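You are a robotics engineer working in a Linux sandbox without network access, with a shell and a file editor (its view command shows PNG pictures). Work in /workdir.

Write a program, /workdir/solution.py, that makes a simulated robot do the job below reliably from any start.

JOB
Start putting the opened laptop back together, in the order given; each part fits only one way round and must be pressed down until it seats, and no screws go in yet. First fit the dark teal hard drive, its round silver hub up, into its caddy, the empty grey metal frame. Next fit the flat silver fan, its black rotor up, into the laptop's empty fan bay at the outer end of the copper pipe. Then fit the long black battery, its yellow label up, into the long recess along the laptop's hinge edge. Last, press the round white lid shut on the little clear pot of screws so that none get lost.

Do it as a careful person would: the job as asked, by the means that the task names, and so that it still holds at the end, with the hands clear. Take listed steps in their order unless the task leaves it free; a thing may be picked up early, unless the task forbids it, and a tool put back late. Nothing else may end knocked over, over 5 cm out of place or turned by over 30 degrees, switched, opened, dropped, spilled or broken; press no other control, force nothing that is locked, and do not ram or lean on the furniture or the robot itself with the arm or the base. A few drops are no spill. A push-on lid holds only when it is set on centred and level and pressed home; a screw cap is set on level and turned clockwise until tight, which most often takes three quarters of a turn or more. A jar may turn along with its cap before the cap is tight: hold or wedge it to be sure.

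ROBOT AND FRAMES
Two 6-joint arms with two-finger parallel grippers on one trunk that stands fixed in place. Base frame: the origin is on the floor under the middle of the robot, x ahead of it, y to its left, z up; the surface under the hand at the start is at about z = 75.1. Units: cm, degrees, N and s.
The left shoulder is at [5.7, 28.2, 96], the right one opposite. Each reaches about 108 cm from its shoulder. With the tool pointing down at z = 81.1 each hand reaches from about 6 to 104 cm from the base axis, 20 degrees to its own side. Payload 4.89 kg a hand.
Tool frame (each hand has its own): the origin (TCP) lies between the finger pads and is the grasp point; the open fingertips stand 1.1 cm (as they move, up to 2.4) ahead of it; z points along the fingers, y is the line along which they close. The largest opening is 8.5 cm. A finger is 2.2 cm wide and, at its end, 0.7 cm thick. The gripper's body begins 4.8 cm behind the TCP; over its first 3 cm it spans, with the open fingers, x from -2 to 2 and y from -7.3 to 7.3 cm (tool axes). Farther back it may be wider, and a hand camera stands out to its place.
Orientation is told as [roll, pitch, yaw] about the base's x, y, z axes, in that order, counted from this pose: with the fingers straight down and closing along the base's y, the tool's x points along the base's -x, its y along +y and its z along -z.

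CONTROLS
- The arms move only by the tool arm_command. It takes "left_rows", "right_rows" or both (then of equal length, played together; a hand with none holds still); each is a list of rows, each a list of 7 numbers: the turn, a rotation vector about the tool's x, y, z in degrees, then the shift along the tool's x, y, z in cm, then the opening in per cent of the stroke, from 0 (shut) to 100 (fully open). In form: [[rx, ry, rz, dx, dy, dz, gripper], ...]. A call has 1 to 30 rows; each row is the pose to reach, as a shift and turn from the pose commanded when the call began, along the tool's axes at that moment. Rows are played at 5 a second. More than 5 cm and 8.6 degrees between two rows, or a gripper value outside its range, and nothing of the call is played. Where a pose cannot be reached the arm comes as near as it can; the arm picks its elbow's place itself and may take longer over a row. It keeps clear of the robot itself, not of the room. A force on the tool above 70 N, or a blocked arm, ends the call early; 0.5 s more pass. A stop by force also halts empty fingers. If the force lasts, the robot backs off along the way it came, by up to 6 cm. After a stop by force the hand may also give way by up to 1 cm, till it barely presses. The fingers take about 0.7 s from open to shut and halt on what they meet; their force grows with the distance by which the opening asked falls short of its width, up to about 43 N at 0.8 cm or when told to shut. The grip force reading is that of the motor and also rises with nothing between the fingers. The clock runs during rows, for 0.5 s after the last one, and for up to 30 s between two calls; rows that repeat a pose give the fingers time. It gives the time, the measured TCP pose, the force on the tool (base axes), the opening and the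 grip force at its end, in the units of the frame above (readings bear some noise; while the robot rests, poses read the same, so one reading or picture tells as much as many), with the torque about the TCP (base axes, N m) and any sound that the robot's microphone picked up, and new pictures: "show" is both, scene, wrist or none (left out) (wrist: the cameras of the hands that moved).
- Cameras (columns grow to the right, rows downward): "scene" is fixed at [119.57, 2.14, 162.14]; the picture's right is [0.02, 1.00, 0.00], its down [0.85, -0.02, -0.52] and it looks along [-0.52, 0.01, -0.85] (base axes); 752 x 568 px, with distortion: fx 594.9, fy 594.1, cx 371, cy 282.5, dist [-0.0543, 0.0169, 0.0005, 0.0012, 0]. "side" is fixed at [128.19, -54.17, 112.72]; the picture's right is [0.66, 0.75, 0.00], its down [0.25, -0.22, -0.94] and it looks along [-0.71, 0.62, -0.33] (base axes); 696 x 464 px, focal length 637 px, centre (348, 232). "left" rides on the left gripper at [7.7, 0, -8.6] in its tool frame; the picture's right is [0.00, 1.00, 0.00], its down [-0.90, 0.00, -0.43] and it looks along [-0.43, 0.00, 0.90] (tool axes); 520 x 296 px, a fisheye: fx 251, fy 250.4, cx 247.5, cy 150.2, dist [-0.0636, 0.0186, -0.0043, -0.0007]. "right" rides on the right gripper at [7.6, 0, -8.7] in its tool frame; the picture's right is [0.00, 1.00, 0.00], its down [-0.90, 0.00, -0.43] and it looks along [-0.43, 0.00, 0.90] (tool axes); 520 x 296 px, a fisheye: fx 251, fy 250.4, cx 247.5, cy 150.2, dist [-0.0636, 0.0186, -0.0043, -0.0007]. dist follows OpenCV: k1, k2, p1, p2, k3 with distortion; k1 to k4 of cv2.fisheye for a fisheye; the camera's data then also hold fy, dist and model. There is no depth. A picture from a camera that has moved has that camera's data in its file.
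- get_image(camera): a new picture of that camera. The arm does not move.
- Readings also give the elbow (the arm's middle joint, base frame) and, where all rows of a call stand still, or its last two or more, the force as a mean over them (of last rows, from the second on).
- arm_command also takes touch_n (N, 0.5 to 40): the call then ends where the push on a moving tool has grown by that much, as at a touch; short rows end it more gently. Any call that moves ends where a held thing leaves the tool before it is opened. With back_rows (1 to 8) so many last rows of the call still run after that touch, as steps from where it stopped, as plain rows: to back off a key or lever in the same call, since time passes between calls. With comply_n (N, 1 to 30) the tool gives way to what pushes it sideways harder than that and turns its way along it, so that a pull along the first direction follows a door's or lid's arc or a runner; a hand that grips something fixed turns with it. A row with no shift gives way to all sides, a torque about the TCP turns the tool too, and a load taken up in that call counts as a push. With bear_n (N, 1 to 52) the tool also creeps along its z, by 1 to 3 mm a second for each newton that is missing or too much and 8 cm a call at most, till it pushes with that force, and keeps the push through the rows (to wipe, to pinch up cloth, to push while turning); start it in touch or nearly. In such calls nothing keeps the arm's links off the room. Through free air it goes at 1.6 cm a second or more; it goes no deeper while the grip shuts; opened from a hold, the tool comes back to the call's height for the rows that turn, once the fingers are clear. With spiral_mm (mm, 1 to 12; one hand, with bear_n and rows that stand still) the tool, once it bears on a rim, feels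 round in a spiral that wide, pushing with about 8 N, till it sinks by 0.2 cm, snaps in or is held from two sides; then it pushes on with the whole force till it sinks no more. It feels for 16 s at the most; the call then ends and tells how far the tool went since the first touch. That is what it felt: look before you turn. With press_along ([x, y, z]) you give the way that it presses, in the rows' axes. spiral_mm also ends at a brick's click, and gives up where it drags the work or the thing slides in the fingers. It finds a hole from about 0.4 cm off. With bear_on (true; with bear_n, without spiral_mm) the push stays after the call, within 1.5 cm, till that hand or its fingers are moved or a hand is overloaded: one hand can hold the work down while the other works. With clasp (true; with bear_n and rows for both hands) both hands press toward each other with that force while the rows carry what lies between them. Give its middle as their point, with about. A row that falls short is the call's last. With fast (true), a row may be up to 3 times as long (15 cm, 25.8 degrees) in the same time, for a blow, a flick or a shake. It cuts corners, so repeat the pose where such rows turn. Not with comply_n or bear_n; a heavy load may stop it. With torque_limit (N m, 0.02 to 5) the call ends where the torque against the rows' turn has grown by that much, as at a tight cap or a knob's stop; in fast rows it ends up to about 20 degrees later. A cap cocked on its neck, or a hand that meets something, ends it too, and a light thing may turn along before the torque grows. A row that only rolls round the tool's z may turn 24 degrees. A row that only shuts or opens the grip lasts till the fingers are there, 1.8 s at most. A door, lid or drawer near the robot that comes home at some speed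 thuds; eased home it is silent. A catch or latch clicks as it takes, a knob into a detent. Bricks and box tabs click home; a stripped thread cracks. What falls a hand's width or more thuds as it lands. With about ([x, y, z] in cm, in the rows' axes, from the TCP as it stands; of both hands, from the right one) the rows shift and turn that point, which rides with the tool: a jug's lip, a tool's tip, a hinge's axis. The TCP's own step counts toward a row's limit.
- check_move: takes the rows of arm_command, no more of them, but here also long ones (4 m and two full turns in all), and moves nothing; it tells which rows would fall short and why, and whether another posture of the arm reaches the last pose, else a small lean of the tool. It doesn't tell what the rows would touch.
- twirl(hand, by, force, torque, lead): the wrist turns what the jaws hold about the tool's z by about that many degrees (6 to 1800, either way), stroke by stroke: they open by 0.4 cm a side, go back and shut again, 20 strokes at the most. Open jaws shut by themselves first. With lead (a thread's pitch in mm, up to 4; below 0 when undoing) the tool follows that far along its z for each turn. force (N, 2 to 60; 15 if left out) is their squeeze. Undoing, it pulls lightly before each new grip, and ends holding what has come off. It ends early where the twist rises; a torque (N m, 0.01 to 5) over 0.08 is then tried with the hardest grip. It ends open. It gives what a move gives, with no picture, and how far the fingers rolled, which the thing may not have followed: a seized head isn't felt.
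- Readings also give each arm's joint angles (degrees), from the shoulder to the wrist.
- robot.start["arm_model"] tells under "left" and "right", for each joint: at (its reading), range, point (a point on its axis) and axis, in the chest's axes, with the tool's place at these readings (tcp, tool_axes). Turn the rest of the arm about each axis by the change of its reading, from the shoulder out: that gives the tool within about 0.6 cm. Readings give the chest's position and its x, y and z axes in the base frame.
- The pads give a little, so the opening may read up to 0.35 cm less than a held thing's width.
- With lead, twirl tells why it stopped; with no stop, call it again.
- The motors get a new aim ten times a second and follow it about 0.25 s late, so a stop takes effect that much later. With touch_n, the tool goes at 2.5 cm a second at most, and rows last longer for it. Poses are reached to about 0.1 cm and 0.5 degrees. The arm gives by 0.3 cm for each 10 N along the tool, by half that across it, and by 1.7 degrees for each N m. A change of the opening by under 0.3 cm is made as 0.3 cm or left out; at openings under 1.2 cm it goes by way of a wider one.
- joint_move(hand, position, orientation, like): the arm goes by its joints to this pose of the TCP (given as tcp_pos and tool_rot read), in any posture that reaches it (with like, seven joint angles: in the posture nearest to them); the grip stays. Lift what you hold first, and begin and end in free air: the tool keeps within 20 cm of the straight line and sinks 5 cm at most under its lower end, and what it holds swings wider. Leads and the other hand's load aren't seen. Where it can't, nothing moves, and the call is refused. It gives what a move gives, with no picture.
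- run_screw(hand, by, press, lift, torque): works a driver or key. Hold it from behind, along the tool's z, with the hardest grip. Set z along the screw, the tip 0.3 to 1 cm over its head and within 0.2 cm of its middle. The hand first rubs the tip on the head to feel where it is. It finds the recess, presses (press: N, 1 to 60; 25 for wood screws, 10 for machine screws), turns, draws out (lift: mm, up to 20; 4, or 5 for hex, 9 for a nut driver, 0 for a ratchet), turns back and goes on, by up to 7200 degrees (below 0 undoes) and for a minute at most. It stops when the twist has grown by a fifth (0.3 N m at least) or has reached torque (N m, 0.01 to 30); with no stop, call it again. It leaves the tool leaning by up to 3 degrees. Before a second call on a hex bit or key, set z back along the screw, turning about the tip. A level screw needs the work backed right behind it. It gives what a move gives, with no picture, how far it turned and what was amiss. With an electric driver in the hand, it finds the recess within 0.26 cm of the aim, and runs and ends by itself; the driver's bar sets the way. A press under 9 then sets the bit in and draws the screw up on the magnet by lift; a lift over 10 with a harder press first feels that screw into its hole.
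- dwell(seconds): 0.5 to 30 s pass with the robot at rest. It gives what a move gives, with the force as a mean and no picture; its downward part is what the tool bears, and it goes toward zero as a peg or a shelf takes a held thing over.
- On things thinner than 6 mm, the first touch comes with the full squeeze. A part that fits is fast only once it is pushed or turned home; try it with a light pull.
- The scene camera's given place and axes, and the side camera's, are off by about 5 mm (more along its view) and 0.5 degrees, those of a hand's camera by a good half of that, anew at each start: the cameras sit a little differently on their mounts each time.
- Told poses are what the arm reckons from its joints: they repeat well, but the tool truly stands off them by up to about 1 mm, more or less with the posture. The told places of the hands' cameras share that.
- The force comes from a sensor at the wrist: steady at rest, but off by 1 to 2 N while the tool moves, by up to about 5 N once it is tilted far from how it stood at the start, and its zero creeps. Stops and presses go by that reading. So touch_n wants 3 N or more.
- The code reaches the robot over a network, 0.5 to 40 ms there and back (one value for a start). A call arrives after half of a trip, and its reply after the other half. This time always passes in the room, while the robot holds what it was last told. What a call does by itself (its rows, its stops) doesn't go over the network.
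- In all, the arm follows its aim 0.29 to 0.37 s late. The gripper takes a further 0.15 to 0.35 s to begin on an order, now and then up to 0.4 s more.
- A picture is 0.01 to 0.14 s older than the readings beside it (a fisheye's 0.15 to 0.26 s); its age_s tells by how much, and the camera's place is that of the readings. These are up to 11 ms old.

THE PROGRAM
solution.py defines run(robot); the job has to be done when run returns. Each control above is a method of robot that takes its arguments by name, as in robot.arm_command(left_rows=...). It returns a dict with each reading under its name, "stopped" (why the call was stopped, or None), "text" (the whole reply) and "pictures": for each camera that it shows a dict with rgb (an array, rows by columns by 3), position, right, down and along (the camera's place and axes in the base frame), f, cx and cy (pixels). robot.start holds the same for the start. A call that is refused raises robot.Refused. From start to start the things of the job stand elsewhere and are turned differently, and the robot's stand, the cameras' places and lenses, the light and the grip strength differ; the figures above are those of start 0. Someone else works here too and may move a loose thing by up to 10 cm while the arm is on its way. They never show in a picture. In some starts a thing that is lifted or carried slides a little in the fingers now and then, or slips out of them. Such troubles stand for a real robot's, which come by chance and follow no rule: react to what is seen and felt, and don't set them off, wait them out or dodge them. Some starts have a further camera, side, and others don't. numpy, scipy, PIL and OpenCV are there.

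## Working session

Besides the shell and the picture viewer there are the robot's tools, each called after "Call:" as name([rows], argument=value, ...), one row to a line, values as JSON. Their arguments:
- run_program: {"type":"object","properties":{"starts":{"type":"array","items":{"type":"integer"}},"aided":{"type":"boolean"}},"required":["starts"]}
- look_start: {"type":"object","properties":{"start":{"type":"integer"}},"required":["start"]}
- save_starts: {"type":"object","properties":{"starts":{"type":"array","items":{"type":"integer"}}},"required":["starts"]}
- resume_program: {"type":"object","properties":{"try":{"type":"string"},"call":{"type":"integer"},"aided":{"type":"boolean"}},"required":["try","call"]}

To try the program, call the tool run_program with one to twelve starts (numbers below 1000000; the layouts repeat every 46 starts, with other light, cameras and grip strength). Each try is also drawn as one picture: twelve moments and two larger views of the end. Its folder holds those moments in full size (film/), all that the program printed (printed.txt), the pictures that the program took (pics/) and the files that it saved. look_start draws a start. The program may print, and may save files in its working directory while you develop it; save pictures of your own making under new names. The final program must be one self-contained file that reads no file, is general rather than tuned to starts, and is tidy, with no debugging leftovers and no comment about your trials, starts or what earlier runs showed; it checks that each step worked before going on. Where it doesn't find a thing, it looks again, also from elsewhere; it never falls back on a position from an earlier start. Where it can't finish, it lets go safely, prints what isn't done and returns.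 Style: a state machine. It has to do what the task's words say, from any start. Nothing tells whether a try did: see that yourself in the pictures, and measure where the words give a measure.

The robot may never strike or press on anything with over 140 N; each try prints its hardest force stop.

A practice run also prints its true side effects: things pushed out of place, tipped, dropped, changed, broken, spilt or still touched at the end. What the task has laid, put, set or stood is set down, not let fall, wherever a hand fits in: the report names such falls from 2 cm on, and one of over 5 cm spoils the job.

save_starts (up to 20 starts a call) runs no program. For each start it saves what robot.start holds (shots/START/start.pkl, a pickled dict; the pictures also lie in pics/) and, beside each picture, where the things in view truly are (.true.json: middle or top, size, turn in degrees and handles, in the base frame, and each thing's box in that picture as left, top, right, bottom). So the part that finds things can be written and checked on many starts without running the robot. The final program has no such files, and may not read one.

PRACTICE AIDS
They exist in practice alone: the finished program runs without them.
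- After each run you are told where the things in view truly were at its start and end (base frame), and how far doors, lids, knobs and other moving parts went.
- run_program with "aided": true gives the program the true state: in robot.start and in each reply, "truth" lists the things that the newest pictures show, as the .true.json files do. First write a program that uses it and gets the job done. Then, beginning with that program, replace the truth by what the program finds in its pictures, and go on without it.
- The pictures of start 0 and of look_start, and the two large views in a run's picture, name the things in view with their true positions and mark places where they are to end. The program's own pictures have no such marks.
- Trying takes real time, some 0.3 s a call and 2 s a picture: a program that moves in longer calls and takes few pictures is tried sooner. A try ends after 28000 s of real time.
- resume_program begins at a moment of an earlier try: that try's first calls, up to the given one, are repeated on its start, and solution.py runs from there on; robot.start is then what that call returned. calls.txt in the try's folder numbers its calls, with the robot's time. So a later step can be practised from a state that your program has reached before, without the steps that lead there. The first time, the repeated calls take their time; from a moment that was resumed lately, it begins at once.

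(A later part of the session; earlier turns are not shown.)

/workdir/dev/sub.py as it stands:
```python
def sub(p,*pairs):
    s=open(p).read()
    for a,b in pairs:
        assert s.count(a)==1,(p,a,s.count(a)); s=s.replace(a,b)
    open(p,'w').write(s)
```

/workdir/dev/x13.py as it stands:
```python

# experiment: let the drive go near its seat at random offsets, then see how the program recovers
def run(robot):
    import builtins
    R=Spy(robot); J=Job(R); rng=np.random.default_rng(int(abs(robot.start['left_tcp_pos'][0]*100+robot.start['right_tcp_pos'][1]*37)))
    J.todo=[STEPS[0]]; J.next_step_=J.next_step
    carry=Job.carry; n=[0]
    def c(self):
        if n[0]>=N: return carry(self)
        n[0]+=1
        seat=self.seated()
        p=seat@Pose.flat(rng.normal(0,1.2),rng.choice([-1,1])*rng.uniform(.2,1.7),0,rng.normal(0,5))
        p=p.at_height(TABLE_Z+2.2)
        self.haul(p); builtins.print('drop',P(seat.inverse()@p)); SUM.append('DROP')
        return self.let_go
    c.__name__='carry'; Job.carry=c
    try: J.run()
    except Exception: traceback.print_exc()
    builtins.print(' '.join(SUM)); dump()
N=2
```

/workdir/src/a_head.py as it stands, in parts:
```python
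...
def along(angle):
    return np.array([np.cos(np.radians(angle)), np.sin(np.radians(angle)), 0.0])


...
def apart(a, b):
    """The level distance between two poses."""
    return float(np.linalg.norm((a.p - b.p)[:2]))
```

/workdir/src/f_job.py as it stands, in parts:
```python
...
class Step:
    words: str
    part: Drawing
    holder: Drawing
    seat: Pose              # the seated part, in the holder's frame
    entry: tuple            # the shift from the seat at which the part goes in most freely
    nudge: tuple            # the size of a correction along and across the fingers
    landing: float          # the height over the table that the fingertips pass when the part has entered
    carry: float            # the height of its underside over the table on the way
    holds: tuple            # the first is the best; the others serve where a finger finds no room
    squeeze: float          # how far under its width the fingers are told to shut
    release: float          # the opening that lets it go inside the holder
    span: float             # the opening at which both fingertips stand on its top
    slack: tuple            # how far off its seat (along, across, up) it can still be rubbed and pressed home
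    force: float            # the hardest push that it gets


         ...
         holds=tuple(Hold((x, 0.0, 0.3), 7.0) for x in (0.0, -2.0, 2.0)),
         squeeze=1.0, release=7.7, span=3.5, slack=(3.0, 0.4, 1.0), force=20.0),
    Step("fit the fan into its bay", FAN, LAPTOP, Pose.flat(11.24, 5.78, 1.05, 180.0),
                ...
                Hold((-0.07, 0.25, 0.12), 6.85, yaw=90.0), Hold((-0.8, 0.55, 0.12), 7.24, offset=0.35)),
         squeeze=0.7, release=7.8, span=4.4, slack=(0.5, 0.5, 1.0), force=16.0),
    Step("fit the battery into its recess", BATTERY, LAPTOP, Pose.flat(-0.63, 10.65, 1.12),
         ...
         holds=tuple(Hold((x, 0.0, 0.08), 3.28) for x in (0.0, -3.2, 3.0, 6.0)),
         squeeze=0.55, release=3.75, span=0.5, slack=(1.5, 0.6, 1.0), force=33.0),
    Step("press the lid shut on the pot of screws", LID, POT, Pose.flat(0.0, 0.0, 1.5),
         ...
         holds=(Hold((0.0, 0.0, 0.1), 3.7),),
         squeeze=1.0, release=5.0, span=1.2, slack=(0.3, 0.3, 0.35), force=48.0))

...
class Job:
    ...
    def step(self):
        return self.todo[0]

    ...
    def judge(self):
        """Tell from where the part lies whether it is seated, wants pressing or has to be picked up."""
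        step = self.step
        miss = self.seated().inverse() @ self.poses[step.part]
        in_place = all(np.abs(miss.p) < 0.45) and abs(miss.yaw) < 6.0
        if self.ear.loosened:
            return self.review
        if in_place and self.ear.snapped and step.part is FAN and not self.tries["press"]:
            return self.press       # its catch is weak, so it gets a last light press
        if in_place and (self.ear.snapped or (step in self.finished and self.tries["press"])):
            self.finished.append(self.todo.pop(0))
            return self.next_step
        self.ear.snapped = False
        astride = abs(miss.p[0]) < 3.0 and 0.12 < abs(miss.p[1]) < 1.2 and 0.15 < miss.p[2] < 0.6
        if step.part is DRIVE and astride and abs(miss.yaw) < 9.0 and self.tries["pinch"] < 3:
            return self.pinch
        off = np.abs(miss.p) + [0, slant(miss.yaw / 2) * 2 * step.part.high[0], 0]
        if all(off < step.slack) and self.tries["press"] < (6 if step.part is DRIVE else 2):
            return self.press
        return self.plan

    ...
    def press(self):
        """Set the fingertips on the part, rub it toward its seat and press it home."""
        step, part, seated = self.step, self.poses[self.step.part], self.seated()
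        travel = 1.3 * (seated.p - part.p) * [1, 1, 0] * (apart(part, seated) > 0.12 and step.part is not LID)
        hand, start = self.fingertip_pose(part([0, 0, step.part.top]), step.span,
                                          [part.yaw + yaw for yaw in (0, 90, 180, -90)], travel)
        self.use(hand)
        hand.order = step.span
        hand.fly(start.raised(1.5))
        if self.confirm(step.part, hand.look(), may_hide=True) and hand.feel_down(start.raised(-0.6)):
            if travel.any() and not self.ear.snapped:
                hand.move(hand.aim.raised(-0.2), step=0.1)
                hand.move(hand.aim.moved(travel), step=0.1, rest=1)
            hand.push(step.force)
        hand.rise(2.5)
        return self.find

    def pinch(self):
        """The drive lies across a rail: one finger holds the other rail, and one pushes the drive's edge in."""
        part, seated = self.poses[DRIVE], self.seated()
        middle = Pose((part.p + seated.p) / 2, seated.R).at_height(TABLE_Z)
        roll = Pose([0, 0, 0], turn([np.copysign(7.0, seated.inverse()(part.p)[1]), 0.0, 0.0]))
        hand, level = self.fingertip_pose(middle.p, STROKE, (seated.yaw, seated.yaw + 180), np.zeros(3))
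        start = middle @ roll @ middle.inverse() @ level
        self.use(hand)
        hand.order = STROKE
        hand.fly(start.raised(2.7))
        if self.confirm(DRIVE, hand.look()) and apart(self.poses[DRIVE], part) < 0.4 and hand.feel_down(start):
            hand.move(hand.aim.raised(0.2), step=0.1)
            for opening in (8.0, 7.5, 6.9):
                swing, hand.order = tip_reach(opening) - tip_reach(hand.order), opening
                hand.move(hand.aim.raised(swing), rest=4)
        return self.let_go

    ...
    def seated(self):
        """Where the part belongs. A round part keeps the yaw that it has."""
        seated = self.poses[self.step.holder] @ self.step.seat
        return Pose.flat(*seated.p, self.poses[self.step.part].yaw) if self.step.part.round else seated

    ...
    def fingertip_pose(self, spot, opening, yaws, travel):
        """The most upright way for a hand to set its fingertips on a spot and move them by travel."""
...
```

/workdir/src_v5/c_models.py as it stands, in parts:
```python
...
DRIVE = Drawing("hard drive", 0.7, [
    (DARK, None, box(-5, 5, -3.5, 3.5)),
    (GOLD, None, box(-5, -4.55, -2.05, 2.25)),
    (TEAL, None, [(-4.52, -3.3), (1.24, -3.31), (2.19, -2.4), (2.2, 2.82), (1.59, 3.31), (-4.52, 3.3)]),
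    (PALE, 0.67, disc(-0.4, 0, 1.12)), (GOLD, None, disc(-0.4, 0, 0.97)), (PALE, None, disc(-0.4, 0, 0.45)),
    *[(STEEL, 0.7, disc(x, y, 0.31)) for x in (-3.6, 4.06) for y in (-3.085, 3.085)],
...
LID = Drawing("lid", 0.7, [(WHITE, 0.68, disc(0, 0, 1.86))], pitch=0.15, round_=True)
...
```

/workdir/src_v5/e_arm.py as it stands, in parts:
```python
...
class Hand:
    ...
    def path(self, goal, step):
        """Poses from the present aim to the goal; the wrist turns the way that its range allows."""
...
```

View /workdir/runs/049_start149/film.png

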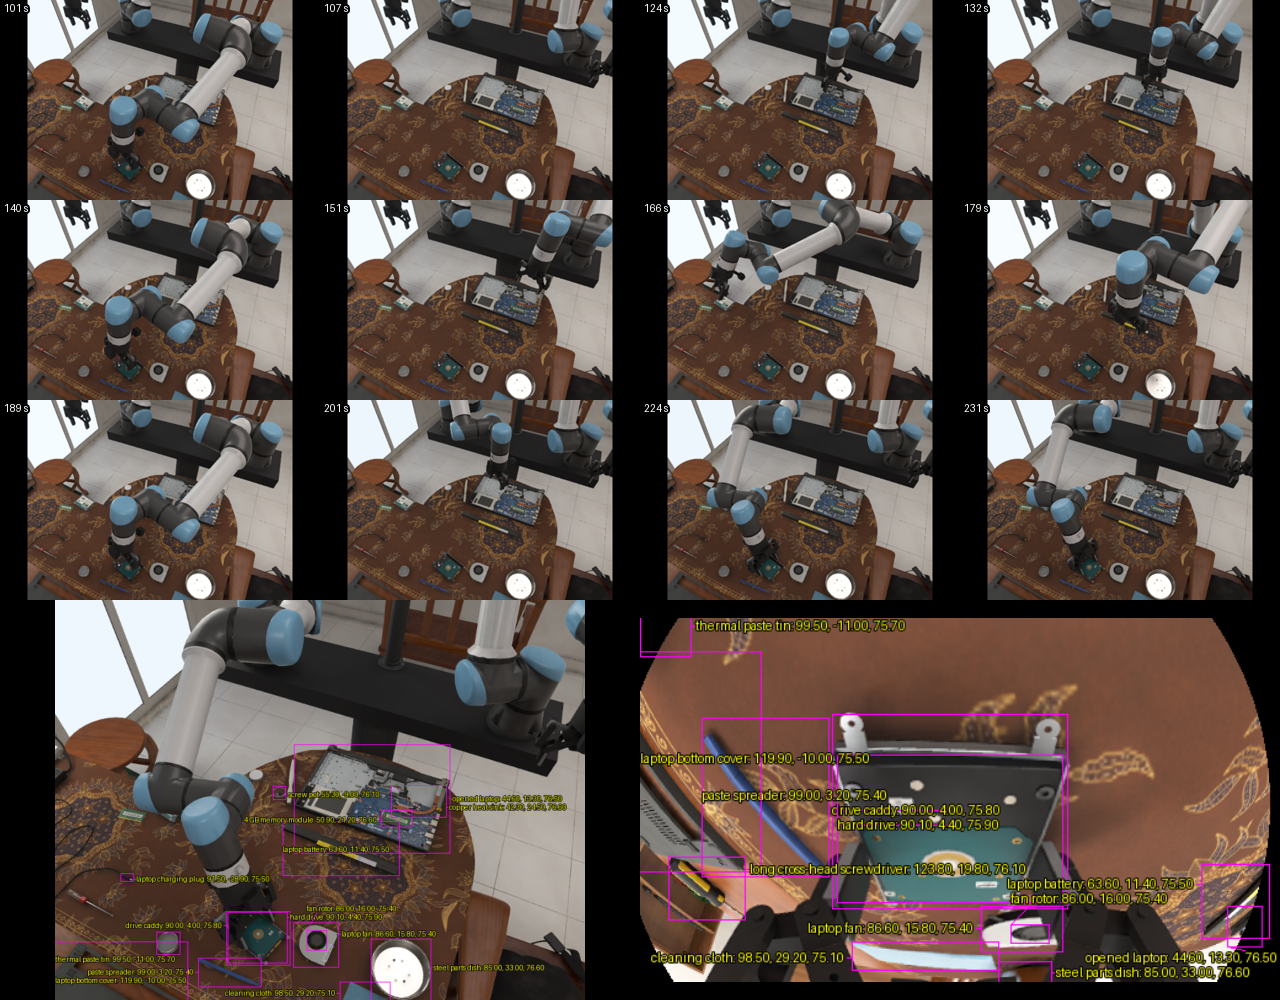

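```bash
cd /workdir && sed -i 's/for opening in (8.0, 7.5, 6.9):/for opening in (8.0, 7.5, 7.05):/' src/f_job.py && sed -i 's/rng.uniform(.2,1.7),0,rng.normal(0,5))/rng.uniform(.2,1.5),0,rng.normal(0,4))/' dev/x13.py && ./mk.sh dev/x13.py
```

```text
(no output)
```

Call:
run_program(starts=[149,142,138,141,139,140,143,144,147,148])

```text
start 149: the program ran to its end; ended at 254 s after 168 calls; force stops 1, the hardest at 70 N; side effects: none; picture: runs/050_start149/film.png
truly, at the start (base frame, cm): drive caddy middle [91.0, 3.7, 75.4], turned -103.0 degrees; opened laptop middle [44.6, 13.3, 76.5], turned -89.0 degrees; screw pot middle [55.3, -9.0, 76.1], turned -90.0 degrees; hard drive middle [74.0, 18.0, 75.4], turned 0.0 degrees; solid state drive middle [70.5, -33.0, 75.4], turned -98.0 degrees; screw pot lid middle [52.0, -18.0, 75.4], turned -90.0 degrees; 4 GB memory module middle [50.9, 21.2, 76.6], turned -89.0 degrees; steel parts dish middle [85.0, 33.0, 76.6], turned -90.0 degrees; laptop battery middle [63.6, 11.4, 75.5], turned -90.0 degrees; heat sink screw middle [45.4, 24.3, 76.7], turned -89.0 degrees; toothbrush middle [49.9, -8.3, 75.8], turned 23.0 degrees; heat sink screw middle [45.3, 19.2, 76.7], turned -89.0 degrees; 8 GB memory module middle [77.0, -40.0, 75.2], turned -78.0 degrees; fan rotor middle [86.0, 16.0, 75.4], turned to 0.0 degrees (shut 0.0, open 360.0); copper heat sink middle [42.3, 24.5, 76.6], turned -89.0 degrees; laptop fan middle [86.6, 15.8, 75.4], turned -90.0 degrees
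truly, at the end (base frame, cm): drive caddy middle [90.0, 4.6, 75.4], turned -103.0 degrees; opened laptop middle [44.6, 13.3, 76.5], turned -89.0 degrees; screw pot middle [55.3, -9.0, 76.1], turned -90.0 degrees; copper heat sink middle [42.3, 24.5, 76.6], turned -89.0 degrees; 4 GB memory module middle [50.9, 21.2, 76.6], turned -89.0 degrees; wireless card middle [41.8, 18.1, 76.7], turned -89.0 degrees; solid state drive middle [70.5, -33.0, 75.4], turned -98.0 degrees; screw pot lid middle [52.0, -18.0, 75.4], turned -90.0 degrees; laptop charger cord middle [69.3, -72.2, 77.6]; 8 GB memory module middle [77.0, -40.0, 75.2], turned -78.0 degrees; laptop screen lid middle [44.7, 13.3, 75.3], turned to -0.0 degrees (shut 0.0, open 130.0)
truly, parts that move: fan rotor turns from 0 (shut) to 360 (open) degrees: 0 at the start, 0 to 0 on the way, 0 at the end; laptop screen lid turns from 0 (shut) to 130 (open) degrees: -0 at the start, -0 to -0 on the way, -0 at the end
drop (0.88 1.44 2.14 | -2.97 t0.0)
hard drive f SLIDE f p DROP g SHORT SHORT f PINCH g f P f P f P f P f

start 142: the program ran to its end; ended at 236 s after 136 calls; force stops 0; side effects: none; picture: runs/050_start142/film.png
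truly, at the start (base frame, cm): drive caddy middle [99.8, -17.0, 75.4], turned -75.0 degrees; opened laptop middle [54.6, 13.3, 76.5], turned -89.0 degrees; screw pot middle [65.3, -9.0, 76.1], turned -90.0 degrees; screw pot lid middle [62.0, -18.0, 75.4], turned -90.0 degrees; solid state drive middle [80.5, -33.0, 75.4], turned -98.0 degrees; wireless card middle [51.8, 18.1, 76.7], turned -89.0 degrees; toothbrush middle [59.9, -8.3, 75.8], turned 23.0 degrees; copper heat sink middle [52.3, 24.5, 76.6], turned -89.0 degrees; 4 GB memory module middle [60.9, 21.2, 76.6], turned -89.0 degrees; laptop screen lid middle [54.7, 13.3, 75.3], turned to -0.0 degrees (shut 0.0, open 130.0); 8 GB memory module middle [87.0, -40.0, 75.2], turned -78.0 degrees; laptop battery middle [73.6, 11.4, 75.5], turned -90.0 degrees; laptop charging plug middle [101.5, -28.9, 75.5], turned 0.0 degrees; hard drive middle [84.0, 18.0, 75.4], turned 0.0 degrees
truly, at the end (base frame, cm): drive caddy middle [92.2, -19.1, 75.4], turned -74.0 degrees; opened laptop middle [54.6, 13.3, 76.5], turned -89.0 degrees; screw pot middle [65.3, -9.0, 76.1], turned -90.0 degrees; copper heat sink middle [52.3, 24.5, 76.6], turned -89.0 degrees; wireless card middle [51.8, 18.1, 76.7], turned -89.0 degrees; 4 GB memory module middle [60.9, 21.2, 76.6], turned -89.0 degrees; screw pot lid middle [62.0, -18.0, 75.4], turned -90.0 degrees
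truly, parts that move: laptop screen lid turns from 0 (shut) to 130 (open) degrees: -0 at the start, -0 to -0 on the way, -0 at the end; fan rotor turns from 0 (shut) to 360 (open) degrees: 0 at the start, 0 to 0 on the way, 0 at the end
drop (-0.24 -0.91 2.14 | 2.17 t0.0)
hard drive f SLIDE f p ASIDE SLIP f p DROP g f PINCH SHORT g f SHORT SHORT P f

start 138: the program ran to its end; ended at 323 s after 226 calls; force stops 0; side effects: none; picture: runs/050_start138/film.png
truly, at the start (base frame, cm): drive caddy middle [94.7, 3.3, 75.4], turned -9.0 degrees; opened laptop middle [54.1, 14.6, 76.5], turned 91.0 degrees; screw pot middle [60.3, -9.0, 76.1], turned -90.0 degrees; solid state drive middle [75.5, -33.0, 75.4], turned -98.0 degrees; screw pot lid middle [57.0, -18.0, 75.4], turned -90.0 degrees; hard drive middle [79.0, 18.0, 75.4], turned 0.0 degrees; toothbrush middle [54.9, -8.3, 75.8], turned 23.0 degrees; steel parts dish middle [90.0, 33.0, 76.6], turned -90.0 degrees; 8 GB memory module middle [82.0, -40.0, 75.2], turned -78.0 degrees; laptop battery middle [68.6, 11.4, 75.5], turned -90.0 degrees; copper heat sink middle [56.4, 3.5, 76.6], turned 91.0 degrees; laptop screen lid middle [54.0, 14.6, 75.3], turned to -0.0 degrees (shut 0.0, open 130.0); fan rotor middle [91.0, 16.0, 75.4], turned to 0.0 degrees (shut 0.0, open 360.0); wireless card middle [56.9, 9.9, 76.7], turned 91.0 degrees; laptop fan middle [91.6, 15.8, 75.4], turned -90.0 degrees; laptop charging plug middle [96.5, -28.9, 75.5], turned 0.0 degrees
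truly, at the end (base frame, cm): drive caddy middle [94.6, 4.3, 75.4], turned 2.0 degrees; opened laptop middle [54.1, 14.6, 76.5], turned 91.0 degrees; screw pot middle [60.3, -9.0, 76.1], turned -90.0 degrees; screw pot lid middle [57.0, -18.0, 75.4], turned -90.0 degrees; solid state drive middle [75.5, -33.0, 75.4], turned -98.0 degrees; laptop screen lid middle [54.0, 14.6, 75.3], turned to -0.0 degrees (shut 0.0, open 130.0)
truly, parts that move: laptop screen lid turns from 0 (shut) to 130 (open) degrees: -0 at the start, -0 to -0 on the way, -0 at the end; fan rotor turns from 0 (shut) to 360 (open) degrees: 0 at the start, 0 to 0 on the way, 0 at the end
drop (1.07 0.65 2.14 | -0.83 t0.0)
drop (-0.14 0.99 2.14 | -0.68 t0.0)
hard drive f p DROP g f p DROP g f PINCH g f PINCH g f PINCH g f P f P f P f P f P f

start 141: the program ran to its end; ended at 849 s after 577 calls; force stops 0; side effects: none; picture: runs/050_start141/film.png
truly, at the start (base frame, cm): drive caddy middle [90.4, -3.8, 75.4], turned -155.0 degrees; opened laptop middle [54.6, 18.3, 76.5], turned -89.0 degrees; screw pot middle [65.3, -4.0, 76.1], turned -90.0 degrees; screw pot lid middle [62.0, -13.0, 75.4], turned -90.0 degrees; 4 GB memory module middle [60.9, 26.2, 76.6], turned -89.0 degrees; toothbrush middle [59.9, -3.3, 75.8], turned 23.0 degrees; copper heat sink middle [52.3, 29.5, 76.6], turned -89.0 degrees; solid state drive middle [80.5, -28.0, 75.4], turned -98.0 degrees; wireless card middle [51.8, 23.1, 76.7], turned -89.0 degrees; wireless card screw middle [50.3, 23.0, 76.6], turned -89.0 degrees; laptop screen lid middle [54.7, 18.3, 75.3], turned to -0.0 degrees (shut 0.0, open 130.0); laptop battery middle [73.6, 16.4, 75.5], turned -90.0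 degrees; 8 GB memory module middle [87.0, -35.0, 75.2], turned -78.0 degrees; hard drive middle [84.0, 23.0, 75.4], turned 0.0 degrees; steel parts dish middle [95.0, 38.0, 76.6], turned -90.0 degrees; laptop charging plug middle [101.5, -23.9, 75.5], turned 0.0 degrees
truly, at the end (base frame, cm): drive caddy middle [90.3, -0.1, 75.4], turned -127.0 degrees; opened laptop middle [54.6, 18.3, 76.5], turned -89.0 degrees; screw pot middle [65.3, -4.0, 76.1], turned -90.0 degrees; copper heat sink middle [52.3, 29.5, 76.6], turned -89.0 degrees; wireless card middle [51.8, 23.1, 76.7], turned -89.0 degrees; 4 GB memory module middle [60.9, 26.2, 76.6], turned -89.0 degrees; laptop screen lid middle [54.7, 18.3, 75.3], turned to -0.0 degrees (shut 0.0, open 130.0)
truly, parts that move: laptop screen lid turns from 0 (shut) to 130 (open) degrees: -0 at the start, -0 to -0 on the way, -0 at the end; fan rotor turns from 0 (shut) to 360 (open) degrees: 0 at the start, 0 to 0 on the way, 0 at the end
drop (-3.47 -0.70 2.14 | -4.92 t0.0)
drop (-0.50 0.97 2.14 | 0.52 t0.0)
hard drive f p ASIDE g f p DROP g f p DROP g f PINCH g f PINCH g f PINCH g f p g f p1 g f p2 shut f SLIDE f p g f p1 g f p2 SLIP f p g f p1 g f p2 SLIP f p g f p1 g f p2 shut f SLIDE f p c ASIDE SHORT SHORT SHORT SHORT SLIP f P f P f P f P f

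start 139: the program ran to its end; ended at 278 s after 185 calls; force stops 0; side effects: none; picture: runs/050_start139/film.png
truly, at the start (base frame, cm): drive caddy middle [87.8, -0.8, 75.4], turned 87.0 degrees; opened laptop middle [54.6, 8.3, 76.5], turned -89.0 degrees; screw pot middle [65.3, -14.0, 76.1], turned -90.0 degrees; 4 GB memory module middle [60.9, 16.2, 76.6], turned -89.0 degrees; screw pot lid middle [62.0, -23.0, 75.4], turned -90.0 degrees; solid state drive middle [80.5, -38.0, 75.4], turned -98.0 degrees; hard drive middle [84.0, 13.0, 75.4], turned 0.0 degrees; copper heat sink middle [52.3, 19.5, 76.6], turned -89.0 degrees; laptop battery middle [73.6, 6.4, 75.5], turned -90.0 degrees; wireless card middle [51.8, 13.1, 76.7], turned -89.0 degrees; toothbrush middle [59.9, -13.3, 75.8], turned 23.0 degrees; laptop screen lid middle [54.7, 8.3, 75.3], turned to -0.0 degrees (shut 0.0, open 130.0); steel parts dish middle [95.0, 28.0, 76.6], turned -90.0 degrees; 8 GB memory module middle [87.0, -45.0, 75.2], turned -78.0 degrees; fan rotor middle [96.0, 11.0, 75.4], turned to 0.0 degrees (shut 0.0, open 360.0); laptop fan middle [96.6, 10.8, 75.4], turned -90.0 degrees
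truly, at the end (base frame, cm): drive caddy middle [88.5, -1.2, 75.4], turned 87.0 degrees; opened laptop middle [54.6, 8.3, 76.5], turned -89.0 degrees; screw pot middle [65.3, -14.0, 76.1], turned -90.0 degrees; copper heat sink middle [52.3, 19.5, 76.6], turned -89.0 degrees; screw pot lid middle [62.0, -23.0, 75.4], turned -90.0 degrees; wireless card middle [51.8, 13.1, 76.7], turned -89.0 degrees
truly, parts that move: laptop screen lid turns from 0 (shut) to 130 (open) degrees: -0 at the start, -0 to -0 on the way, -0 at the end; fan rotor turns from 0 (shut) to 360 (open) degrees: 0 at the start, 0 to 0 on the way, 0 at the end
drop (-0.65 0.27 2.14 | 6.86 t0.0)
drop (1.17 -1.11 2.14 | 3.06 t0.0)
hard drive f p DROP g f p SHORT SHORT SHORT DROP g f PINCH g f P f P f P f P f

start 140: the program ran to its end; ended at 185 s after 123 calls; force stops 0; side effects: none; picture: runs/050_start140/film.png
truly, at the start (base frame, cm): drive caddy middle [81.5, 9.5, 75.4], turned 156.0 degrees; opened laptop middle [49.6, 18.3, 76.5], turned -89.0 degrees; screw pot middle [60.3, -4.0, 76.1], turned -90.0 degrees; solid state drive middle [75.5, -28.0, 75.4], turned -98.0 degrees; screw pot lid middle [57.0, -13.0, 75.4], turned -90.0 degrees; 8 GB memory module middle [82.0, -35.0, 75.2], turned -78.0 degrees; toothbrush middle [54.9, -3.3, 75.8], turned 23.0 degrees; 4 GB memory module middle [55.9, 26.2, 76.6], turned -89.0 degrees; copper heat sink middle [47.3, 29.5, 76.6], turned -89.0 degrees; steel parts dish middle [90.0, 38.0, 76.6], turned -90.0 degrees; hard drive middle [79.0, 23.0, 75.4], turned 0.0 degrees; laptop battery middle [68.6, 16.4, 75.5], turned -90.0 degrees; wireless card middle [46.8, 23.1, 76.7], turned -89.0 degrees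; laptop charging plug middle [96.5, -23.9, 75.5], turned 0.0 degrees; laptop screen lid middle [49.7, 18.3, 75.3], turned to -0.0 degrees (shut 0.0, open 130.0); fan rotor middle [91.0, 21.0, 75.4], turned to 0.0 degrees (shut 0.0, open 360.0)
truly, at the end (base frame, cm): drive caddy middle [81.2, 9.1, 75.4], turned 156.0 degrees; opened laptop middle [49.6, 18.3, 76.5], turned -89.0 degrees; screw pot middle [60.3, -4.0, 76.1], turned -90.0 degrees; copper heat sink middle [47.3, 29.5, 76.6], turned -89.0 degrees; wireless card middle [46.8, 23.1, 76.7], turned -89.0 degrees; 4 GB memory module middle [55.9, 26.2, 76.6], turned -89.0 degrees; laptop screen lid middle [49.7, 18.3, 75.3], turned to -0.0 degrees (shut 0.0, open 130.0); laptop charger cord middle [74.3, -67.2, 77.6]
truly, parts that move: laptop screen lid turns from 0 (shut) to 130 (open) degrees: -0 at the start, -0 to -0 on the way, -0 at the end; fan rotor turns from 0 (shut) to 360 (open) degrees: 0 at the start, 0 to 0 on the way, 0 at the end
drop (-0.70 -0.48 2.14 | -2.36 t0.0)
hard drive f p SLIP f p DROP g f p c l g f P f

start 143: the program ran to its end; ended at 310 s after 203 calls; force stops 0; side effects: none; picture: runs/050_start143/film.png
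truly, at the start (base frame, cm): drive caddy middle [80.4, -14.6, 75.4], turned 89.0 degrees; opened laptop middle [54.6, 13.3, 76.5], turned -89.0 degrees; screw pot middle [65.3, -9.0, 76.1], turned -90.0 degrees; screw pot lid middle [62.0, -18.0, 75.4], turned -90.0 degrees; toothbrush middle [59.9, -8.3, 75.8], turned 23.0 degrees; copper heat sink middle [52.3, 24.5, 76.6], turned -89.0 degrees; 4 GB memory module middle [60.9, 21.2, 76.6], turned -89.0 degrees; wireless card middle [51.8, 18.1, 76.7], turned -89.0 degrees; laptop screen lid middle [54.7, 13.3, 75.3], turned to -0.0 degrees (shut 0.0, open 130.0); solid state drive middle [80.5, -33.0, 75.4], turned -98.0 degrees; laptop battery middle [73.6, 11.4, 75.5], turned -90.0 degrees; hard drive middle [84.0, 18.0, 75.4], turned 0.0 degrees; 8 GB memory module middle [87.0, -40.0, 75.2], turned -78.0 degrees
truly, at the end (base frame, cm): drive caddy middle [80.2, -14.6, 75.4], turned 89.0 degrees; opened laptop middle [54.6, 13.3, 76.5], turned -89.0 degrees; screw pot middle [65.3, -9.0, 76.1], turned -90.0 degrees; copper heat sink middle [52.3, 24.5, 76.6], turned -89.0 degrees; wireless card middle [51.8, 18.1, 76.7], turned -89.0 degrees; 4 GB memory module middle [60.9, 21.2, 76.6], turned -89.0 degrees; screw pot lid middle [62.0, -18.0, 75.4], turned -90.0 degrees
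truly, parts that move: laptop screen lid turns from 0 (shut) to 130 (open) degrees: -0 at the start, -0 to -0 on the way, -0 at the end; fan rotor turns from 0 (shut) to 360 (open) degrees: 0 at the start, 0 to 0 on the way, 0 at the end
drop (0.81 0.37 2.14 | -1.38 t0.0)
hard drive f p SLIP f p SLIP f p DROP g f PINCH g f P f P f P f P f

start 144: the program ran to its end; ended at 287 s after 180 calls; force stops 0; side effects: none; picture: runs/050_start144/film.png
truly, at the start (base frame, cm): drive caddy middle [82.9, -3.6, 75.4], turned -165.0 degrees; opened laptop middle [49.6, 13.3, 76.5], turned -89.0 degrees; screw pot middle [60.3, -9.0, 76.1], turned -90.0 degrees; screw pot lid middle [57.0, -18.0, 75.4], turned -90.0 degrees; toothbrush middle [54.9, -8.3, 75.8], turned 23.0 degrees; 4 GB memory module middle [55.9, 21.2, 76.6], turned -89.0 degrees; solid state drive middle [75.5, -33.0, 75.4], turned -98.0 degrees; steel parts dish middle [90.0, 33.0, 76.6], turned -90.0 degrees; hard drive middle [79.0, 18.0, 75.4], turned 0.0 degrees; copper heat sink middle [47.3, 24.5, 76.6], turned -89.0 degrees; laptop battery middle [68.6, 11.4, 75.5], turned -90.0 degrees; wireless card middle [46.8, 18.1, 76.7], turned -89.0 degrees; wireless card screw middle [45.3, 18.0, 76.6], turned -89.0 degrees; 8 GB memory module middle [82.0, -40.0, 75.2], turned -78.0 degrees; laptop screen lid middle [49.7, 13.3, 75.3], turned to -0.0 degrees (shut 0.0, open 130.0); fan rotor middle [91.0, 16.0, 75.4], turned to 0.0 degrees (shut 0.0, open 360.0)
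truly, at the end (base frame, cm): drive caddy middle [84.3, -3.9, 75.4], turned -165.0 degrees; opened laptop middle [49.6, 13.3, 76.5], turned -89.0 degrees; screw pot middle [60.3, -9.0, 76.1], turned -90.0 degrees; copper heat sink middle [47.3, 24.5, 76.6], turned -89.0 degrees; 4 GB memory module middle [55.9, 21.2, 76.6], turned -89.0 degrees; wireless card middle [46.8, 18.1, 76.7], turned -89.0 degrees; screw pot lid middle [57.0, -18.0, 75.4], turned -90.0 degrees; laptop screen lid middle [49.7, 13.3, 75.3], turned to -0.0 degrees (shut 0.0, open 130.0); solid state drive middle [75.5, -33.0, 75.4], turned -98.0 degrees
truly, parts that move: laptop screen lid turns from 0 (shut) to 130 (open) degrees: -0 at the start, -0 to -0 on the way, -0 at the end; fan rotor turns from 0 (shut) to 360 (open) degrees: 0 at the start, 0 to 0 on the way, 0 at the end
drop (1.26 -1.43 2.14 | 0.80 t0.0)
drop (1.30 1.09 2.14 | -6.05 t0.0)
hard drive f p DROP g f p DROP g f PINCH g f P f P f P f P f

start 147: the program ran to its end; ended at 150 s after 87 calls; force stops 0; side effects: none; picture: runs/050_start147/film.png
truly, at the start (base frame, cm): drive caddy middle [79.4, -14.8, 75.4], turned -120.0 degrees; opened laptop middle [44.6, 13.3, 76.5], turned -89.0 degrees; screw pot middle [55.3, -9.0, 76.1], turned -90.0 degrees; screw pot lid middle [52.0, -18.0, 75.4], turned -90.0 degrees; solid state drive middle [70.5, -33.0, 75.4], turned -98.0 degrees; toothbrush middle [49.9, -8.3, 75.8], turned 23.0 degrees; 4 GB memory module middle [50.9, 21.2, 76.6], turned -89.0 degrees; 8 GB memory module middle [77.0, -40.0, 75.2], turned -78.0 degrees; copper heat sink middle [42.3, 24.5, 76.6], turned -89.0 degrees; wireless card middle [41.8, 18.1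, 76.7], turned -89.0 degrees; laptop screen lid middle [44.7, 13.3, 75.3], turned to -0.0 degrees (shut 0.0, open 130.0); laptop battery middle [63.6, 11.4, 75.5], turned -90.0 degrees; laptop charging plug middle [91.5, -28.9, 75.5], turned 0.0 degrees; hard drive middle [74.0, 18.0, 75.4], turned 0.0 degrees; steel parts dish middle [85.0, 33.0, 76.6], turned -90.0 degrees
truly, at the end (base frame, cm): drive caddy middle [79.0, -14.5, 75.4], turned -120.0 degrees; opened laptop middle [44.6, 13.3, 76.5], turned -89.0 degrees; screw pot middle [55.3, -9.0, 76.1], turned -90.0 degrees; copper heat sink middle [42.3, 24.5, 76.6], turned -89.0 degrees; 4 GB memory module middle [50.9, 21.2, 76.6], turned -89.0 degrees; wireless card middle [41.8, 18.1, 76.7], turned -89.0 degrees; solid state drive middle [70.5, -33.0, 75.4], turned -98.0 degrees; screw pot lid middle [52.0, -18.0, 75.4], turned -90.0 degrees; laptop charger cord middle [69.3, -72.2, 77.6]; 8 GB memory module middle [77.0, -40.0, 75.2], turned -78.0 degrees; laptop screen lid middle [44.7, 13.3, 75.3], turned to -0.0 degrees (shut 0.0, open 130.0)
truly, parts that move: laptop screen lid turns from 0 (shut) to 130 (open) degrees: -0 at the start, -0 to -0 on the way, -0 at the end; fan rotor turns from 0 (shut) to 360 (open) degrees: 0 at the start, 0 to 0 on the way, 0 at the end
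drop (0.25 -0.44 2.14 | -5.41 t0.0)
hard drive f p DROP g f PINCH g f P f

start 148: the program ran to its end; ended at 173 s after 110 calls; force stops 0; side effects: none; picture: runs/050_start148/film.png
truly, at the start (base frame, cm): drive caddy middle [78.8, -19.5, 75.4], turned 22.0 degrees; opened laptop middle [49.6, 8.4, 76.5], turned -89.0 degrees; screw pot middle [60.3, -14.0, 76.1], turned -90.0 degrees; solid state drive middle [75.5, -38.0, 75.4], turned -98.0 degrees; 8 GB memory module middle [82.0, -45.0, 75.2], turned -78.0 degrees; screw pot lid middle [57.0, -23.0, 75.4], turned -90.0 degrees; 4 GB memory module middle [55.9, 16.3, 76.6], turned -89.0 degrees; laptop battery middle [68.6, 6.4, 75.5], turned -90.0 degrees; hard drive middle [79.0, 13.0, 75.4], turned 0.0 degrees; wireless card middle [46.8, 13.1, 76.7], turned -89.0 degrees; copper heat sink middle [47.3, 19.5, 76.6], turned -89.0 degrees; laptop screen lid middle [49.7, 8.4, 75.3], turned to -0.0 degrees (shut 0.0, open 130.0); toothbrush middle [54.9, -13.3, 75.8], turned 23.0 degrees; laptop charging plug middle [96.5, -33.9, 75.5], turned 0.0 degrees; steel parts dish middle [90.0, 28.0, 76.6], turned -90.0 degrees; fan rotor middle [91.0, 11.0, 75.4], turned to 0.0 degrees (shut 0.0, open 360.0)
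truly, at the end (base frame, cm): drive caddy middle [79.1, -20.1, 75.4], turned 23.0 degrees; opened laptop middle [49.6, 8.4, 76.5], turned -89.0 degrees; screw pot middle [60.3, -14.0, 76.1], turned -90.0 degrees; copper heat sink middle [47.3, 19.5, 76.6], turned -89.0 degrees; screw pot lid middle [57.0, -23.0, 75.4], turned -90.0 degrees; solid state drive middle [75.5, -38.0, 75.4], turned -98.0 degrees; 4 GB memory module middle [55.9, 16.3, 76.6], turned -89.0 degrees; wireless card middle [46.8, 13.1, 76.7], turned -89.0 degrees
truly, parts that move: laptop screen lid turns from 0 (shut) to 130 (open) degrees: -0 at the start, -0 to -0 on the way, -0 at the end; fan rotor turns from 0 (shut) to 360 (open) degrees: 0 at the start, 0 to 0 on the way, 0 at the end
drop (-0.17 -0.92 2.14 | 4.95 t0.0)
hard drive f p SLIP f p DROP g f PINCH g f P f
```

```bash
cd /workdir; for s in 149 138 141; do echo == $s; grep -E "JUDGE|push|>>|SLIDE|PICK|PINCH|feel|LET_GO" runs/050_start$s/trace.txt | cut -c1-150 | head -64; done
```

```text
== 149
t39 c20 JUDGE hard drive [left] miss (-9.73 -19.65 -0.06 | 102.82 t0.0) snapped False
t39 c20 SLIDE hard drive [left] 
     feel True off goal (0.06 0.01 0.54 | 0.10 t0.1) tip 0.05 F [-0.1  0.1  1.1] w 4.06
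t61 c34 JUDGE hard drive [left] miss (-9.80 -17.59 -0.06 | 102.57 t0.0) snapped False
t61 c34 PICK hard drive [left] left hold 0 0 0 spare 19.3 0.2 aside None
     feel True off goal (-0.03 0.06 0.22 | 0.28 t0.1) tip 0.02 F [0.3 0.8 1. ] w 8.11
t84 c49 LET_GO hard drive [left] held (0.05 0.05 -1.90 | 0.19 t0.0) w 6.94 miss (0.85 1.26 2.18 | -2.89 t0.4)
      >> t88 left hand out of reach, approached as far as the arm can: row 2 (row 2: joint 3 at its end (1 is at the shoulder); short by 0.9 cm and 0.
      >> t88 left hand out of reach, approached as far as the arm can: row 2 (row 2: joint 3 at its end (1 is at the shoulder); short by 0.9 cm and 0.
t99 c59 JUDGE hard drive [left] miss (0.84 1.09 0.52 | -3.26 t2.7) snapped False
t99 c59 PINCH hard drive [left] 
     feel True off goal (0.16 0.01 0.51 | 0.04 t0.3) tip 0.53 F [0.9 0.1 2.2] w 8.5
t116 c68 LET_GO hard drive [left] held None w 7.14
t128 c77 JUDGE hard drive [left] miss (0.91 0.02 0.17 | -0.10 t2.5) snapped False
     feel True off goal (0.11 -0.05 0.75 | -0.10 t0.3) tip 1.08 F [0.2 0.5 1. ] w 3.51
      >> t151 STOP stopped in row 4 (left hand): the held thing left the tool; the commanded pose is now the measured o
     push [6, 9, 13, 16, 19, 23, 26, 3] sank -0.04 False
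t158 c99 JUDGE hard drive [left] miss (0.56 0.04 0.19 | -0.08 t2.6) snapped False
     feel True off goal (0.14 -0.02 0.72 | -0.15 t0.2) tip 1.08 F [ 0.3 -0.2  1.2] w 3.47
     push [8, 11, 13, 16, 19, 23, 26, 6] sank 0.05 False
t188 c121 JUDGE hard drive [left] miss (0.48 0.04 0.18 | -0.17 t2.7) snapped False
     feel True off goal (0.10 -0.02 0.73 | 0.18 t0.2) tip 1.08 F [ 0.  -0.2  0.6] w 3.51
      >> t210 STOP stopped in row 5 (left hand): the held thing left the tool; the commanded pose is now the measured o
     push [8, 10, 13, 16, 19, 22, 26, 2] sank 0.00 False
t218 c143 JUDGE hard drive [left] miss (0.24 0.03 0.19 | 0.06 t2.5) snapped False
     feel True off goal (0.13 0.00 0.71 | 0.14 t0.1) tip 1.07 F [ 0.5 -0.2  1.3] w 3.55
      >> t237 heard: snap STOP stopped in row 3 (left hand): the force on the tool passed its limit at 70 N (the readings are from 
     push [8, 11, 13, 16, 18, 22, 3, 3] sank 0.26 True
t246 c165 JUDGE hard drive [left] miss (0.01 0.07 -0.06 | -0.03 t0.0) snapped True
== 138
t39 c20 JUDGE hard drive [left] miss (-17.08 12.31 -0.06 | 8.53 t0.0) snapped False
t39 c20 PICK hard drive [left] left hold 0 0 15 spare 20.9 1.4 aside None
     feel True off goal (0.12 0.04 0.17 | -0.07 t0.0) tip -0.01 F [0.9 0.3 0.1] w 8.12
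t60 c34 LET_GO hard drive [left] held (-0.03 0.04 -2.22 | 0.28 t15.0) w 6.96 miss (1.01 0.63 2.07 | -0.80 t0.1)
t69 c42 JUDGE hard drive [left] miss (0.73 0.54 0.61 | -1.15 t3.0) snapped False
t69 c42 PICK hard drive [left] left hold 0 0 15 spare 0.2 1.4 aside None
     feel False off goal (0.05 0.05 -0.07 | 0.33 t0.3) tip 0.43 F [ 1.   0.3 -0.4] w 8.12
t85 c55 LET_GO hard drive [left] held (-0.14 0.02 -2.24 | -0.24 t15.1) w 6.96 miss (-0.17 0.95 2.08 | -0.96 t0.3)
t94 c63 JUDGE hard drive [left] miss (-0.20 0.84 0.36 | -0.71 t6.2) snapped False
t94 c63 PINCH hard drive [left] 
     feel True off goal (0.11 -0.02 0.53 | 0.15 t0.1) tip 0.53 F [1.8 1.  1.7] w 8.53
t109 c72 LET_GO hard drive [left] held None w 7.44
t119 c81 JUDGE hard drive [left] miss (1.87 -0.13 0.57 | 4.79 t0.2) snapped False
t119 c81 PINCH hard drive [left] 
     feel True off goal (0.24 -0.04 0.47 | 0.33 t0.5) tip 0.53 F [ 1.9 -0.1  1.1] w 8.53
t134 c90 LET_GO hard drive [left] held None w 7.04
t144 c99 JUDGE hard drive [left] miss (1.78 0.19 0.48 | 2.00 t2.8) snapped False
t144 c99 PINCH hard drive [left] 
     feel True off goal (0.21 0.04 0.50 | -0.13 t0.4) tip 0.55 F [1.8 1.4 0. ] w 8.53
t158 c107 LET_GO hard drive [left] held None w 7.12
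t168 c116 JUDGE hard drive [left] miss (1.88 -0.02 0.22 | -0.01 t2.1) snapped False
     feel True off goal (0.24 -0.02 0.54 | 0.18 t0.3) tip 0.97 F [ 1.5  0.  -0.4] w 3.52
     push [6, 9, 12, 15, 18, 21, 25, 5] sank -0.01 False
      >> t196 STOP stopped in row 3 (left hand): the held thing left the tool; the commanded pose is now the measured o
t203 c140 JUDGE hard drive [left] miss (0.95 0.00 0.12 | -0.19 t2.2) snapped False
     feel True off goal (0.27 0.00 0.64 | -0.06 t0.1) tip 0.97 F [1.2 0.5 0.2] w 3.52
     push [8, 11, 14, 17, 18, 22, 24, 28, 5] sank 0.00 False
t234 c163 JUDGE hard drive [left] miss (0.54 0.02 0.12 | -0.02 t2.1) snapped False
     feel True off goal (0.17 0.01 0.65 | 0.07 t0.3) tip 0.95 F [0.9 0.8 0.4] w 3.48
     push [7, 10, 13, 14, 18, 21, 24, 4] sank 0.00 False
t264 c185 JUDGE hard drive [left] miss (0.40 0.02 0.10 | -0.01 t2.1) snapped False
     feel True off goal (0.17 0.01 0.65 | -0.19 t0.1) tip 0.94 F [ 1.2  0.3 -0.5] w 3.56
     push [7, 10, 13, 16, 18, 22, 26, 3] sank -0.03 False
t295 c207 JUDGE hard drive [left] miss (0.26 0.02 0.10 | -0.09 t2.0) snapped False
     feel True off goal (0.17 -0.03 0.63 | 0.25 t0.3) tip 0.92 F [1.2 0.6 0.1] w 3.48
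      >> t305 heard: snap
     push [5, 4] sank 0.00 True
t316 c223 JUDGE hard drive [left] miss (0.04 0.03 -0.06 | 0.04 t0.0) snapped True
== 141
t39 c20 JUDGE hard drive [left] miss (-5.04 -27.03 -0.06 | 155.07 t0.0) snapped False
t43 c23 PICK hard drive [left] left hold 0 0 0 spare 11.0 -5.1 aside (84.06 9.03 75.10 | -90.01 t0.0)
     feel True off goal (-0.01 -0.01 0.23 | 0.09 t0.4) tip 0.03 F [-0.2 -0.3  0.6] w 8.12
     feel True off goal (0.04 0.04 0.59 | -0.28 t0.3) tip 0.30 F [ 0.1 -0.8  0.3] w 6.96
     push [4, 7, 2] sank 0.03 False
t72 c41 LET_GO hard drive [left] held (0.01 -0.01 -1.93 | -0.09 t0.5) w 6.96 miss (0.88 -14.29 -0.10 | 64.79 t0.0)
t85 c50 JUDGE hard drive [left] miss (0.90 -14.28 -0.06 | 64.82 t0.0) snapped False
t85 c50 PICK hard drive [left] right hold 0 180 15 spare 1.6 4.7 aside None
     feel True off goal (0.06 -0.00 0.20 | 0.06 t0.0) tip -0.00 F [-0.6  0.   0.8] w 8.12
t131 c77 LET_GO hard drive [right] held (-0.18 0.00 -2.15 | -179.80 t15.1) w 6.96 miss (-3.48 -0.69 2.09 | -4.57 t0.1)
t140 c85 JUDGE hard drive [right] miss (-3.39 -0.65 0.71 | -5.43 t0.1) snapped False
t140 c85 PICK hard drive [right] right hold 0 180 15 spare 1.2 4.7 aside None
     feel False off goal (0.00 0.05 0.13 | -0.01 t0.3) tip 0.70 F [-1.2  0.   3.5] w 8.16
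t156 c98 LET_GO hard drive [right] held (-0.16 0.04 -2.15 | 179.58 t14.9) w 7.0 miss (-0.56 1.04 2.13 | 0.52 t0.1)
t182 c114 JUDGE hard drive [right] miss (-0.56 0.95 0.39 | 0.95 t6.4) snapped False
t182 c114 PINCH hard drive [right] 
     feel True off goal (0.10 -0.12 0.53 | -0.01 t0.1) tip 0.55 F [-1.  -1.   0.8] w 8.53
t196 c122 LET_GO hard drive [right] held None w 7.36
t207 c131 JUDGE hard drive [right] miss (-0.57 0.29 0.37 | -3.35 t5.8) snapped False
t207 c131 PINCH hard drive [right] 
     feel True off goal (0.08 0.04 0.50 | 0.19 t0.6) tip 0.50 F [-0.4 -0.7  1.5] w 8.53
t222 c140 LET_GO hard drive [right] held None w 7.4
t233 c149 JUDGE hard drive [right] miss (-0.58 0.30 0.38 | -3.33 t5.6) snapped False
t233 c149 PINCH hard drive [right] 
     feel True off goal (0.12 -0.06 0.46 | -0.15 t0.6) tip 0.48 F [0.5 0.  2.1] w 8.53
t248 c158 LET_GO hard drive [right] held None w 7.44
t258 c167 JUDGE hard drive [right] miss (-0.56 0.32 0.38 | -3.41 t5.7) snapped False
t258 c167 PICK hard drive [right] right hold 0 180 10 spare 2.1 2.4 aside None
     feel False off goal (0.07 0.04 0.19 | 0.17 t0.3) tip 0.43 F [-0.5 -1.1  3.2] w 8.16
t277 c177 LET_GO hard drive [right] held None w 7.36
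t287 c186 JUDGE hard drive [right] miss (-0.64 0.27 0.38 | -3.50 t5.6) snapped False
t287 c186 PICK hard drive [right] right hold 1 180 15 spare 2.1 2.6 aside None
     feel True off goal (0.07 -0.02 0.20 | 0.23 t0.3) tip 0.46 F [-0.2 -0.3  1.1] w 8.12
t305 c196 LET_GO hard drive [right] held None w 7.44
t315 c205 JUDGE hard drive [right] miss (-0.63 0.32 0.41 | -3.49 t5.2) snapped False
t315 c205 PICK hard drive [right] right hold 2 180 5 spare 1.8 2.2 aside None
     feel True off goal (0.03 -0.01 0.20 | 0.29 t0.3) tip 0.43 F [-0.5 -0.5  1.6] w 8.12
t328 c214 LET_GO hard drive [right] held None w 6.08
t356 c231 JUDGE hard drive [right] miss (-0.69 0.27 0.38 | -3.39 t5.0) snapped False
t356 c231 SLIDE hard drive [right] 
     feel True off goal (0.24 -0.04 0.72 | 0.20 t0.2) tip 1.40 F [-0.9 -0.7  0.7] w 3.48
t373 c245 JUDGE hard drive [right] miss (-0.65 0.28 0.38 | -3.48 t5.1) snapped False
t373 c245 PICK hard drive [right] right hold 0 180 10 spare 2.8 3.0 aside None
     feel False off goal (0.06 -0.01 0.14 | 0.11 t0.1) tip 0.37 F [-0.6  0.2  2.5] w 8.12
t391 c255 LET_GO hard drive [right] held None w 7.32
t402 c264 JUDGE hard drive [right] miss (-0.69 0.30 0.40 | -3.53 t5.5) snapped False
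t402 c264 PICK hard drive [right] right hold 1 180 15 spare 2.7 3.1 aside None
     feel False off goal (0.03 0.01 0.14 | 0.27 t0.3) tip 0.41 F [0.3 0.8 2.8] w 8.12
t419 c274 LET_GO hard drive [right] held None w 7.44
t429 c283 JUDGE hard drive [right] miss (-0.68 0.29 0.41 | -3.57 t5.6) snapped False
t429 c283 PICK hard drive [right] right hold 2 180 5 spare 2.5 2.8 aside None
     feel False off goal (0.06 0.05 0.18 | 0.24 t0.2) tip 0.41 F [ 0.6 -0.6  3. ] w 8.12
t449 c295 LET_GO hard drive [right] held (1.95 -0.09 -2.21 | 179.82 t5.0) w 6.0 miss (-0.66 0.38 2.19 | -3.87 t0.1)
t475 c311 JUDGE hard drive [right] miss (-0.82 0.28 0.36 | -3.46 t5.2) snapped False
t475 c311 PICK hard drive [right] right hold 0 180 10 spare 2.5 2.9 aside None
     feel False off goal (0.05 -0.03 0.18 | 0.04 t0.1) tip 0.38 F [-0.2 -0.9  3.3] w 8.12
t493 c321 LET_GO hard drive [right] held None w 7.36
t503 c330 JUDGE hard drive [right] miss (-0.79 0.26 0.41 | -3.57 t5.4) snapped False
t503 c330 PICK hard drive [right] right hold 1 180 15 spare 2.2 2.9 aside None
     feel False off goal (-0.01 0.01 0.11 | -0.24 t0.5) tip 0.36 F [-0.1 -0.1  2.3] w 8.12
t521 c340 LET_GO hard drive [right] held None w 7.44
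t531 c349 JUDGE hard drive [right] miss (-0.81 0.29 0.39 | -3.59 t5.2) snapped False
t531 c349 PICK hard drive [right] right hold 2 180 5 spare 2.0 2.6 aside None
     feel True off goal (0.03 -0.04 0.22 | 0.38 t0.4) tip 0.43 F [ 0.3 -0.8  0.8] w 8.12
```

```bash
cd /workdir && python - <<'E'
import sys; sys.path.insert(0,'dev')
from sub import sub
sub('src/f_job.py',
 ("slack=(3.0, 0.4, 1.0), force=20.0)","slack=(3.0, 0.4, 1.0), force=14.0)"),
 ('''        if step.part is DRIVE and astride and abs(miss.yaw) < 9.0 and self.tries["pinch"] < 3:
            return self.pinch
''','''        if step.part is DRIVE and astride and abs(miss.yaw) < 9.0:
            if miss.p[0] < -0.1 and self.tries["slide"] < 7:        # a tab at the caddy's open end is in its way
                self.sliding = DRIVE, 2.0 * along(self.seated().yaw)
                return self.slide
            if self.tries["pinch"] < 3:
                return self.pinch
'''),
 ('''        travel = 1.3 * (seated.p - part.p) * [1, 1, 0] * (apart(part, seated) > 0.12 and step.part is not LID)
''','''        travel = step.rub * (seated.p - part.p) * [1, 1, 0] * (apart(part, seated) > 0.12)
'''),
 ('''    force: float            # the hardest push that it gets
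''','''    rub: float              # the fingertips slip on it, so they go so many times as far as it has to
    force: float            # the hardest push that it gets
'''),
 ("slack=(3.0, 0.4, 1.0), force","slack=(2.5, 0.4, 1.0), rub=1.9, force"),
 ("slack=(0.5, 0.5, 1.0), force","slack=(0.5, 0.5, 1.0), rub=1.3, force"),
 ("slack=(1.5, 0.6, 1.0), force","slack=(1.5, 0.6, 1.0), rub=1.3, force"),
 ("slack=(0.3, 0.3, 0.35), force","slack=(0.3, 0.3, 0.35), rub=0.0, force"),
 ("hand, start = self.fingertip_pose(part([0, 0, step.part.top]), step.span,","hand, start = self.fingertip_pose(part([0, 0, step.part.top]) - travel / 3, step.span,"),
)
sub('src/f_job.py',("slack=(2.5, 0.4, 1.0)","slack=(3.0, 0.4, 1.0)"))
E
sed -i 's/rng.normal(0,1.2),rng.choice/rng.uniform(-1.8,1.0),rng.choice/; s/rng.uniform(.2,1.5)/rng.uniform(.2,1.3)/' dev/x13.py; ./mk.sh dev/x13.py
```

```text
(no output)
```

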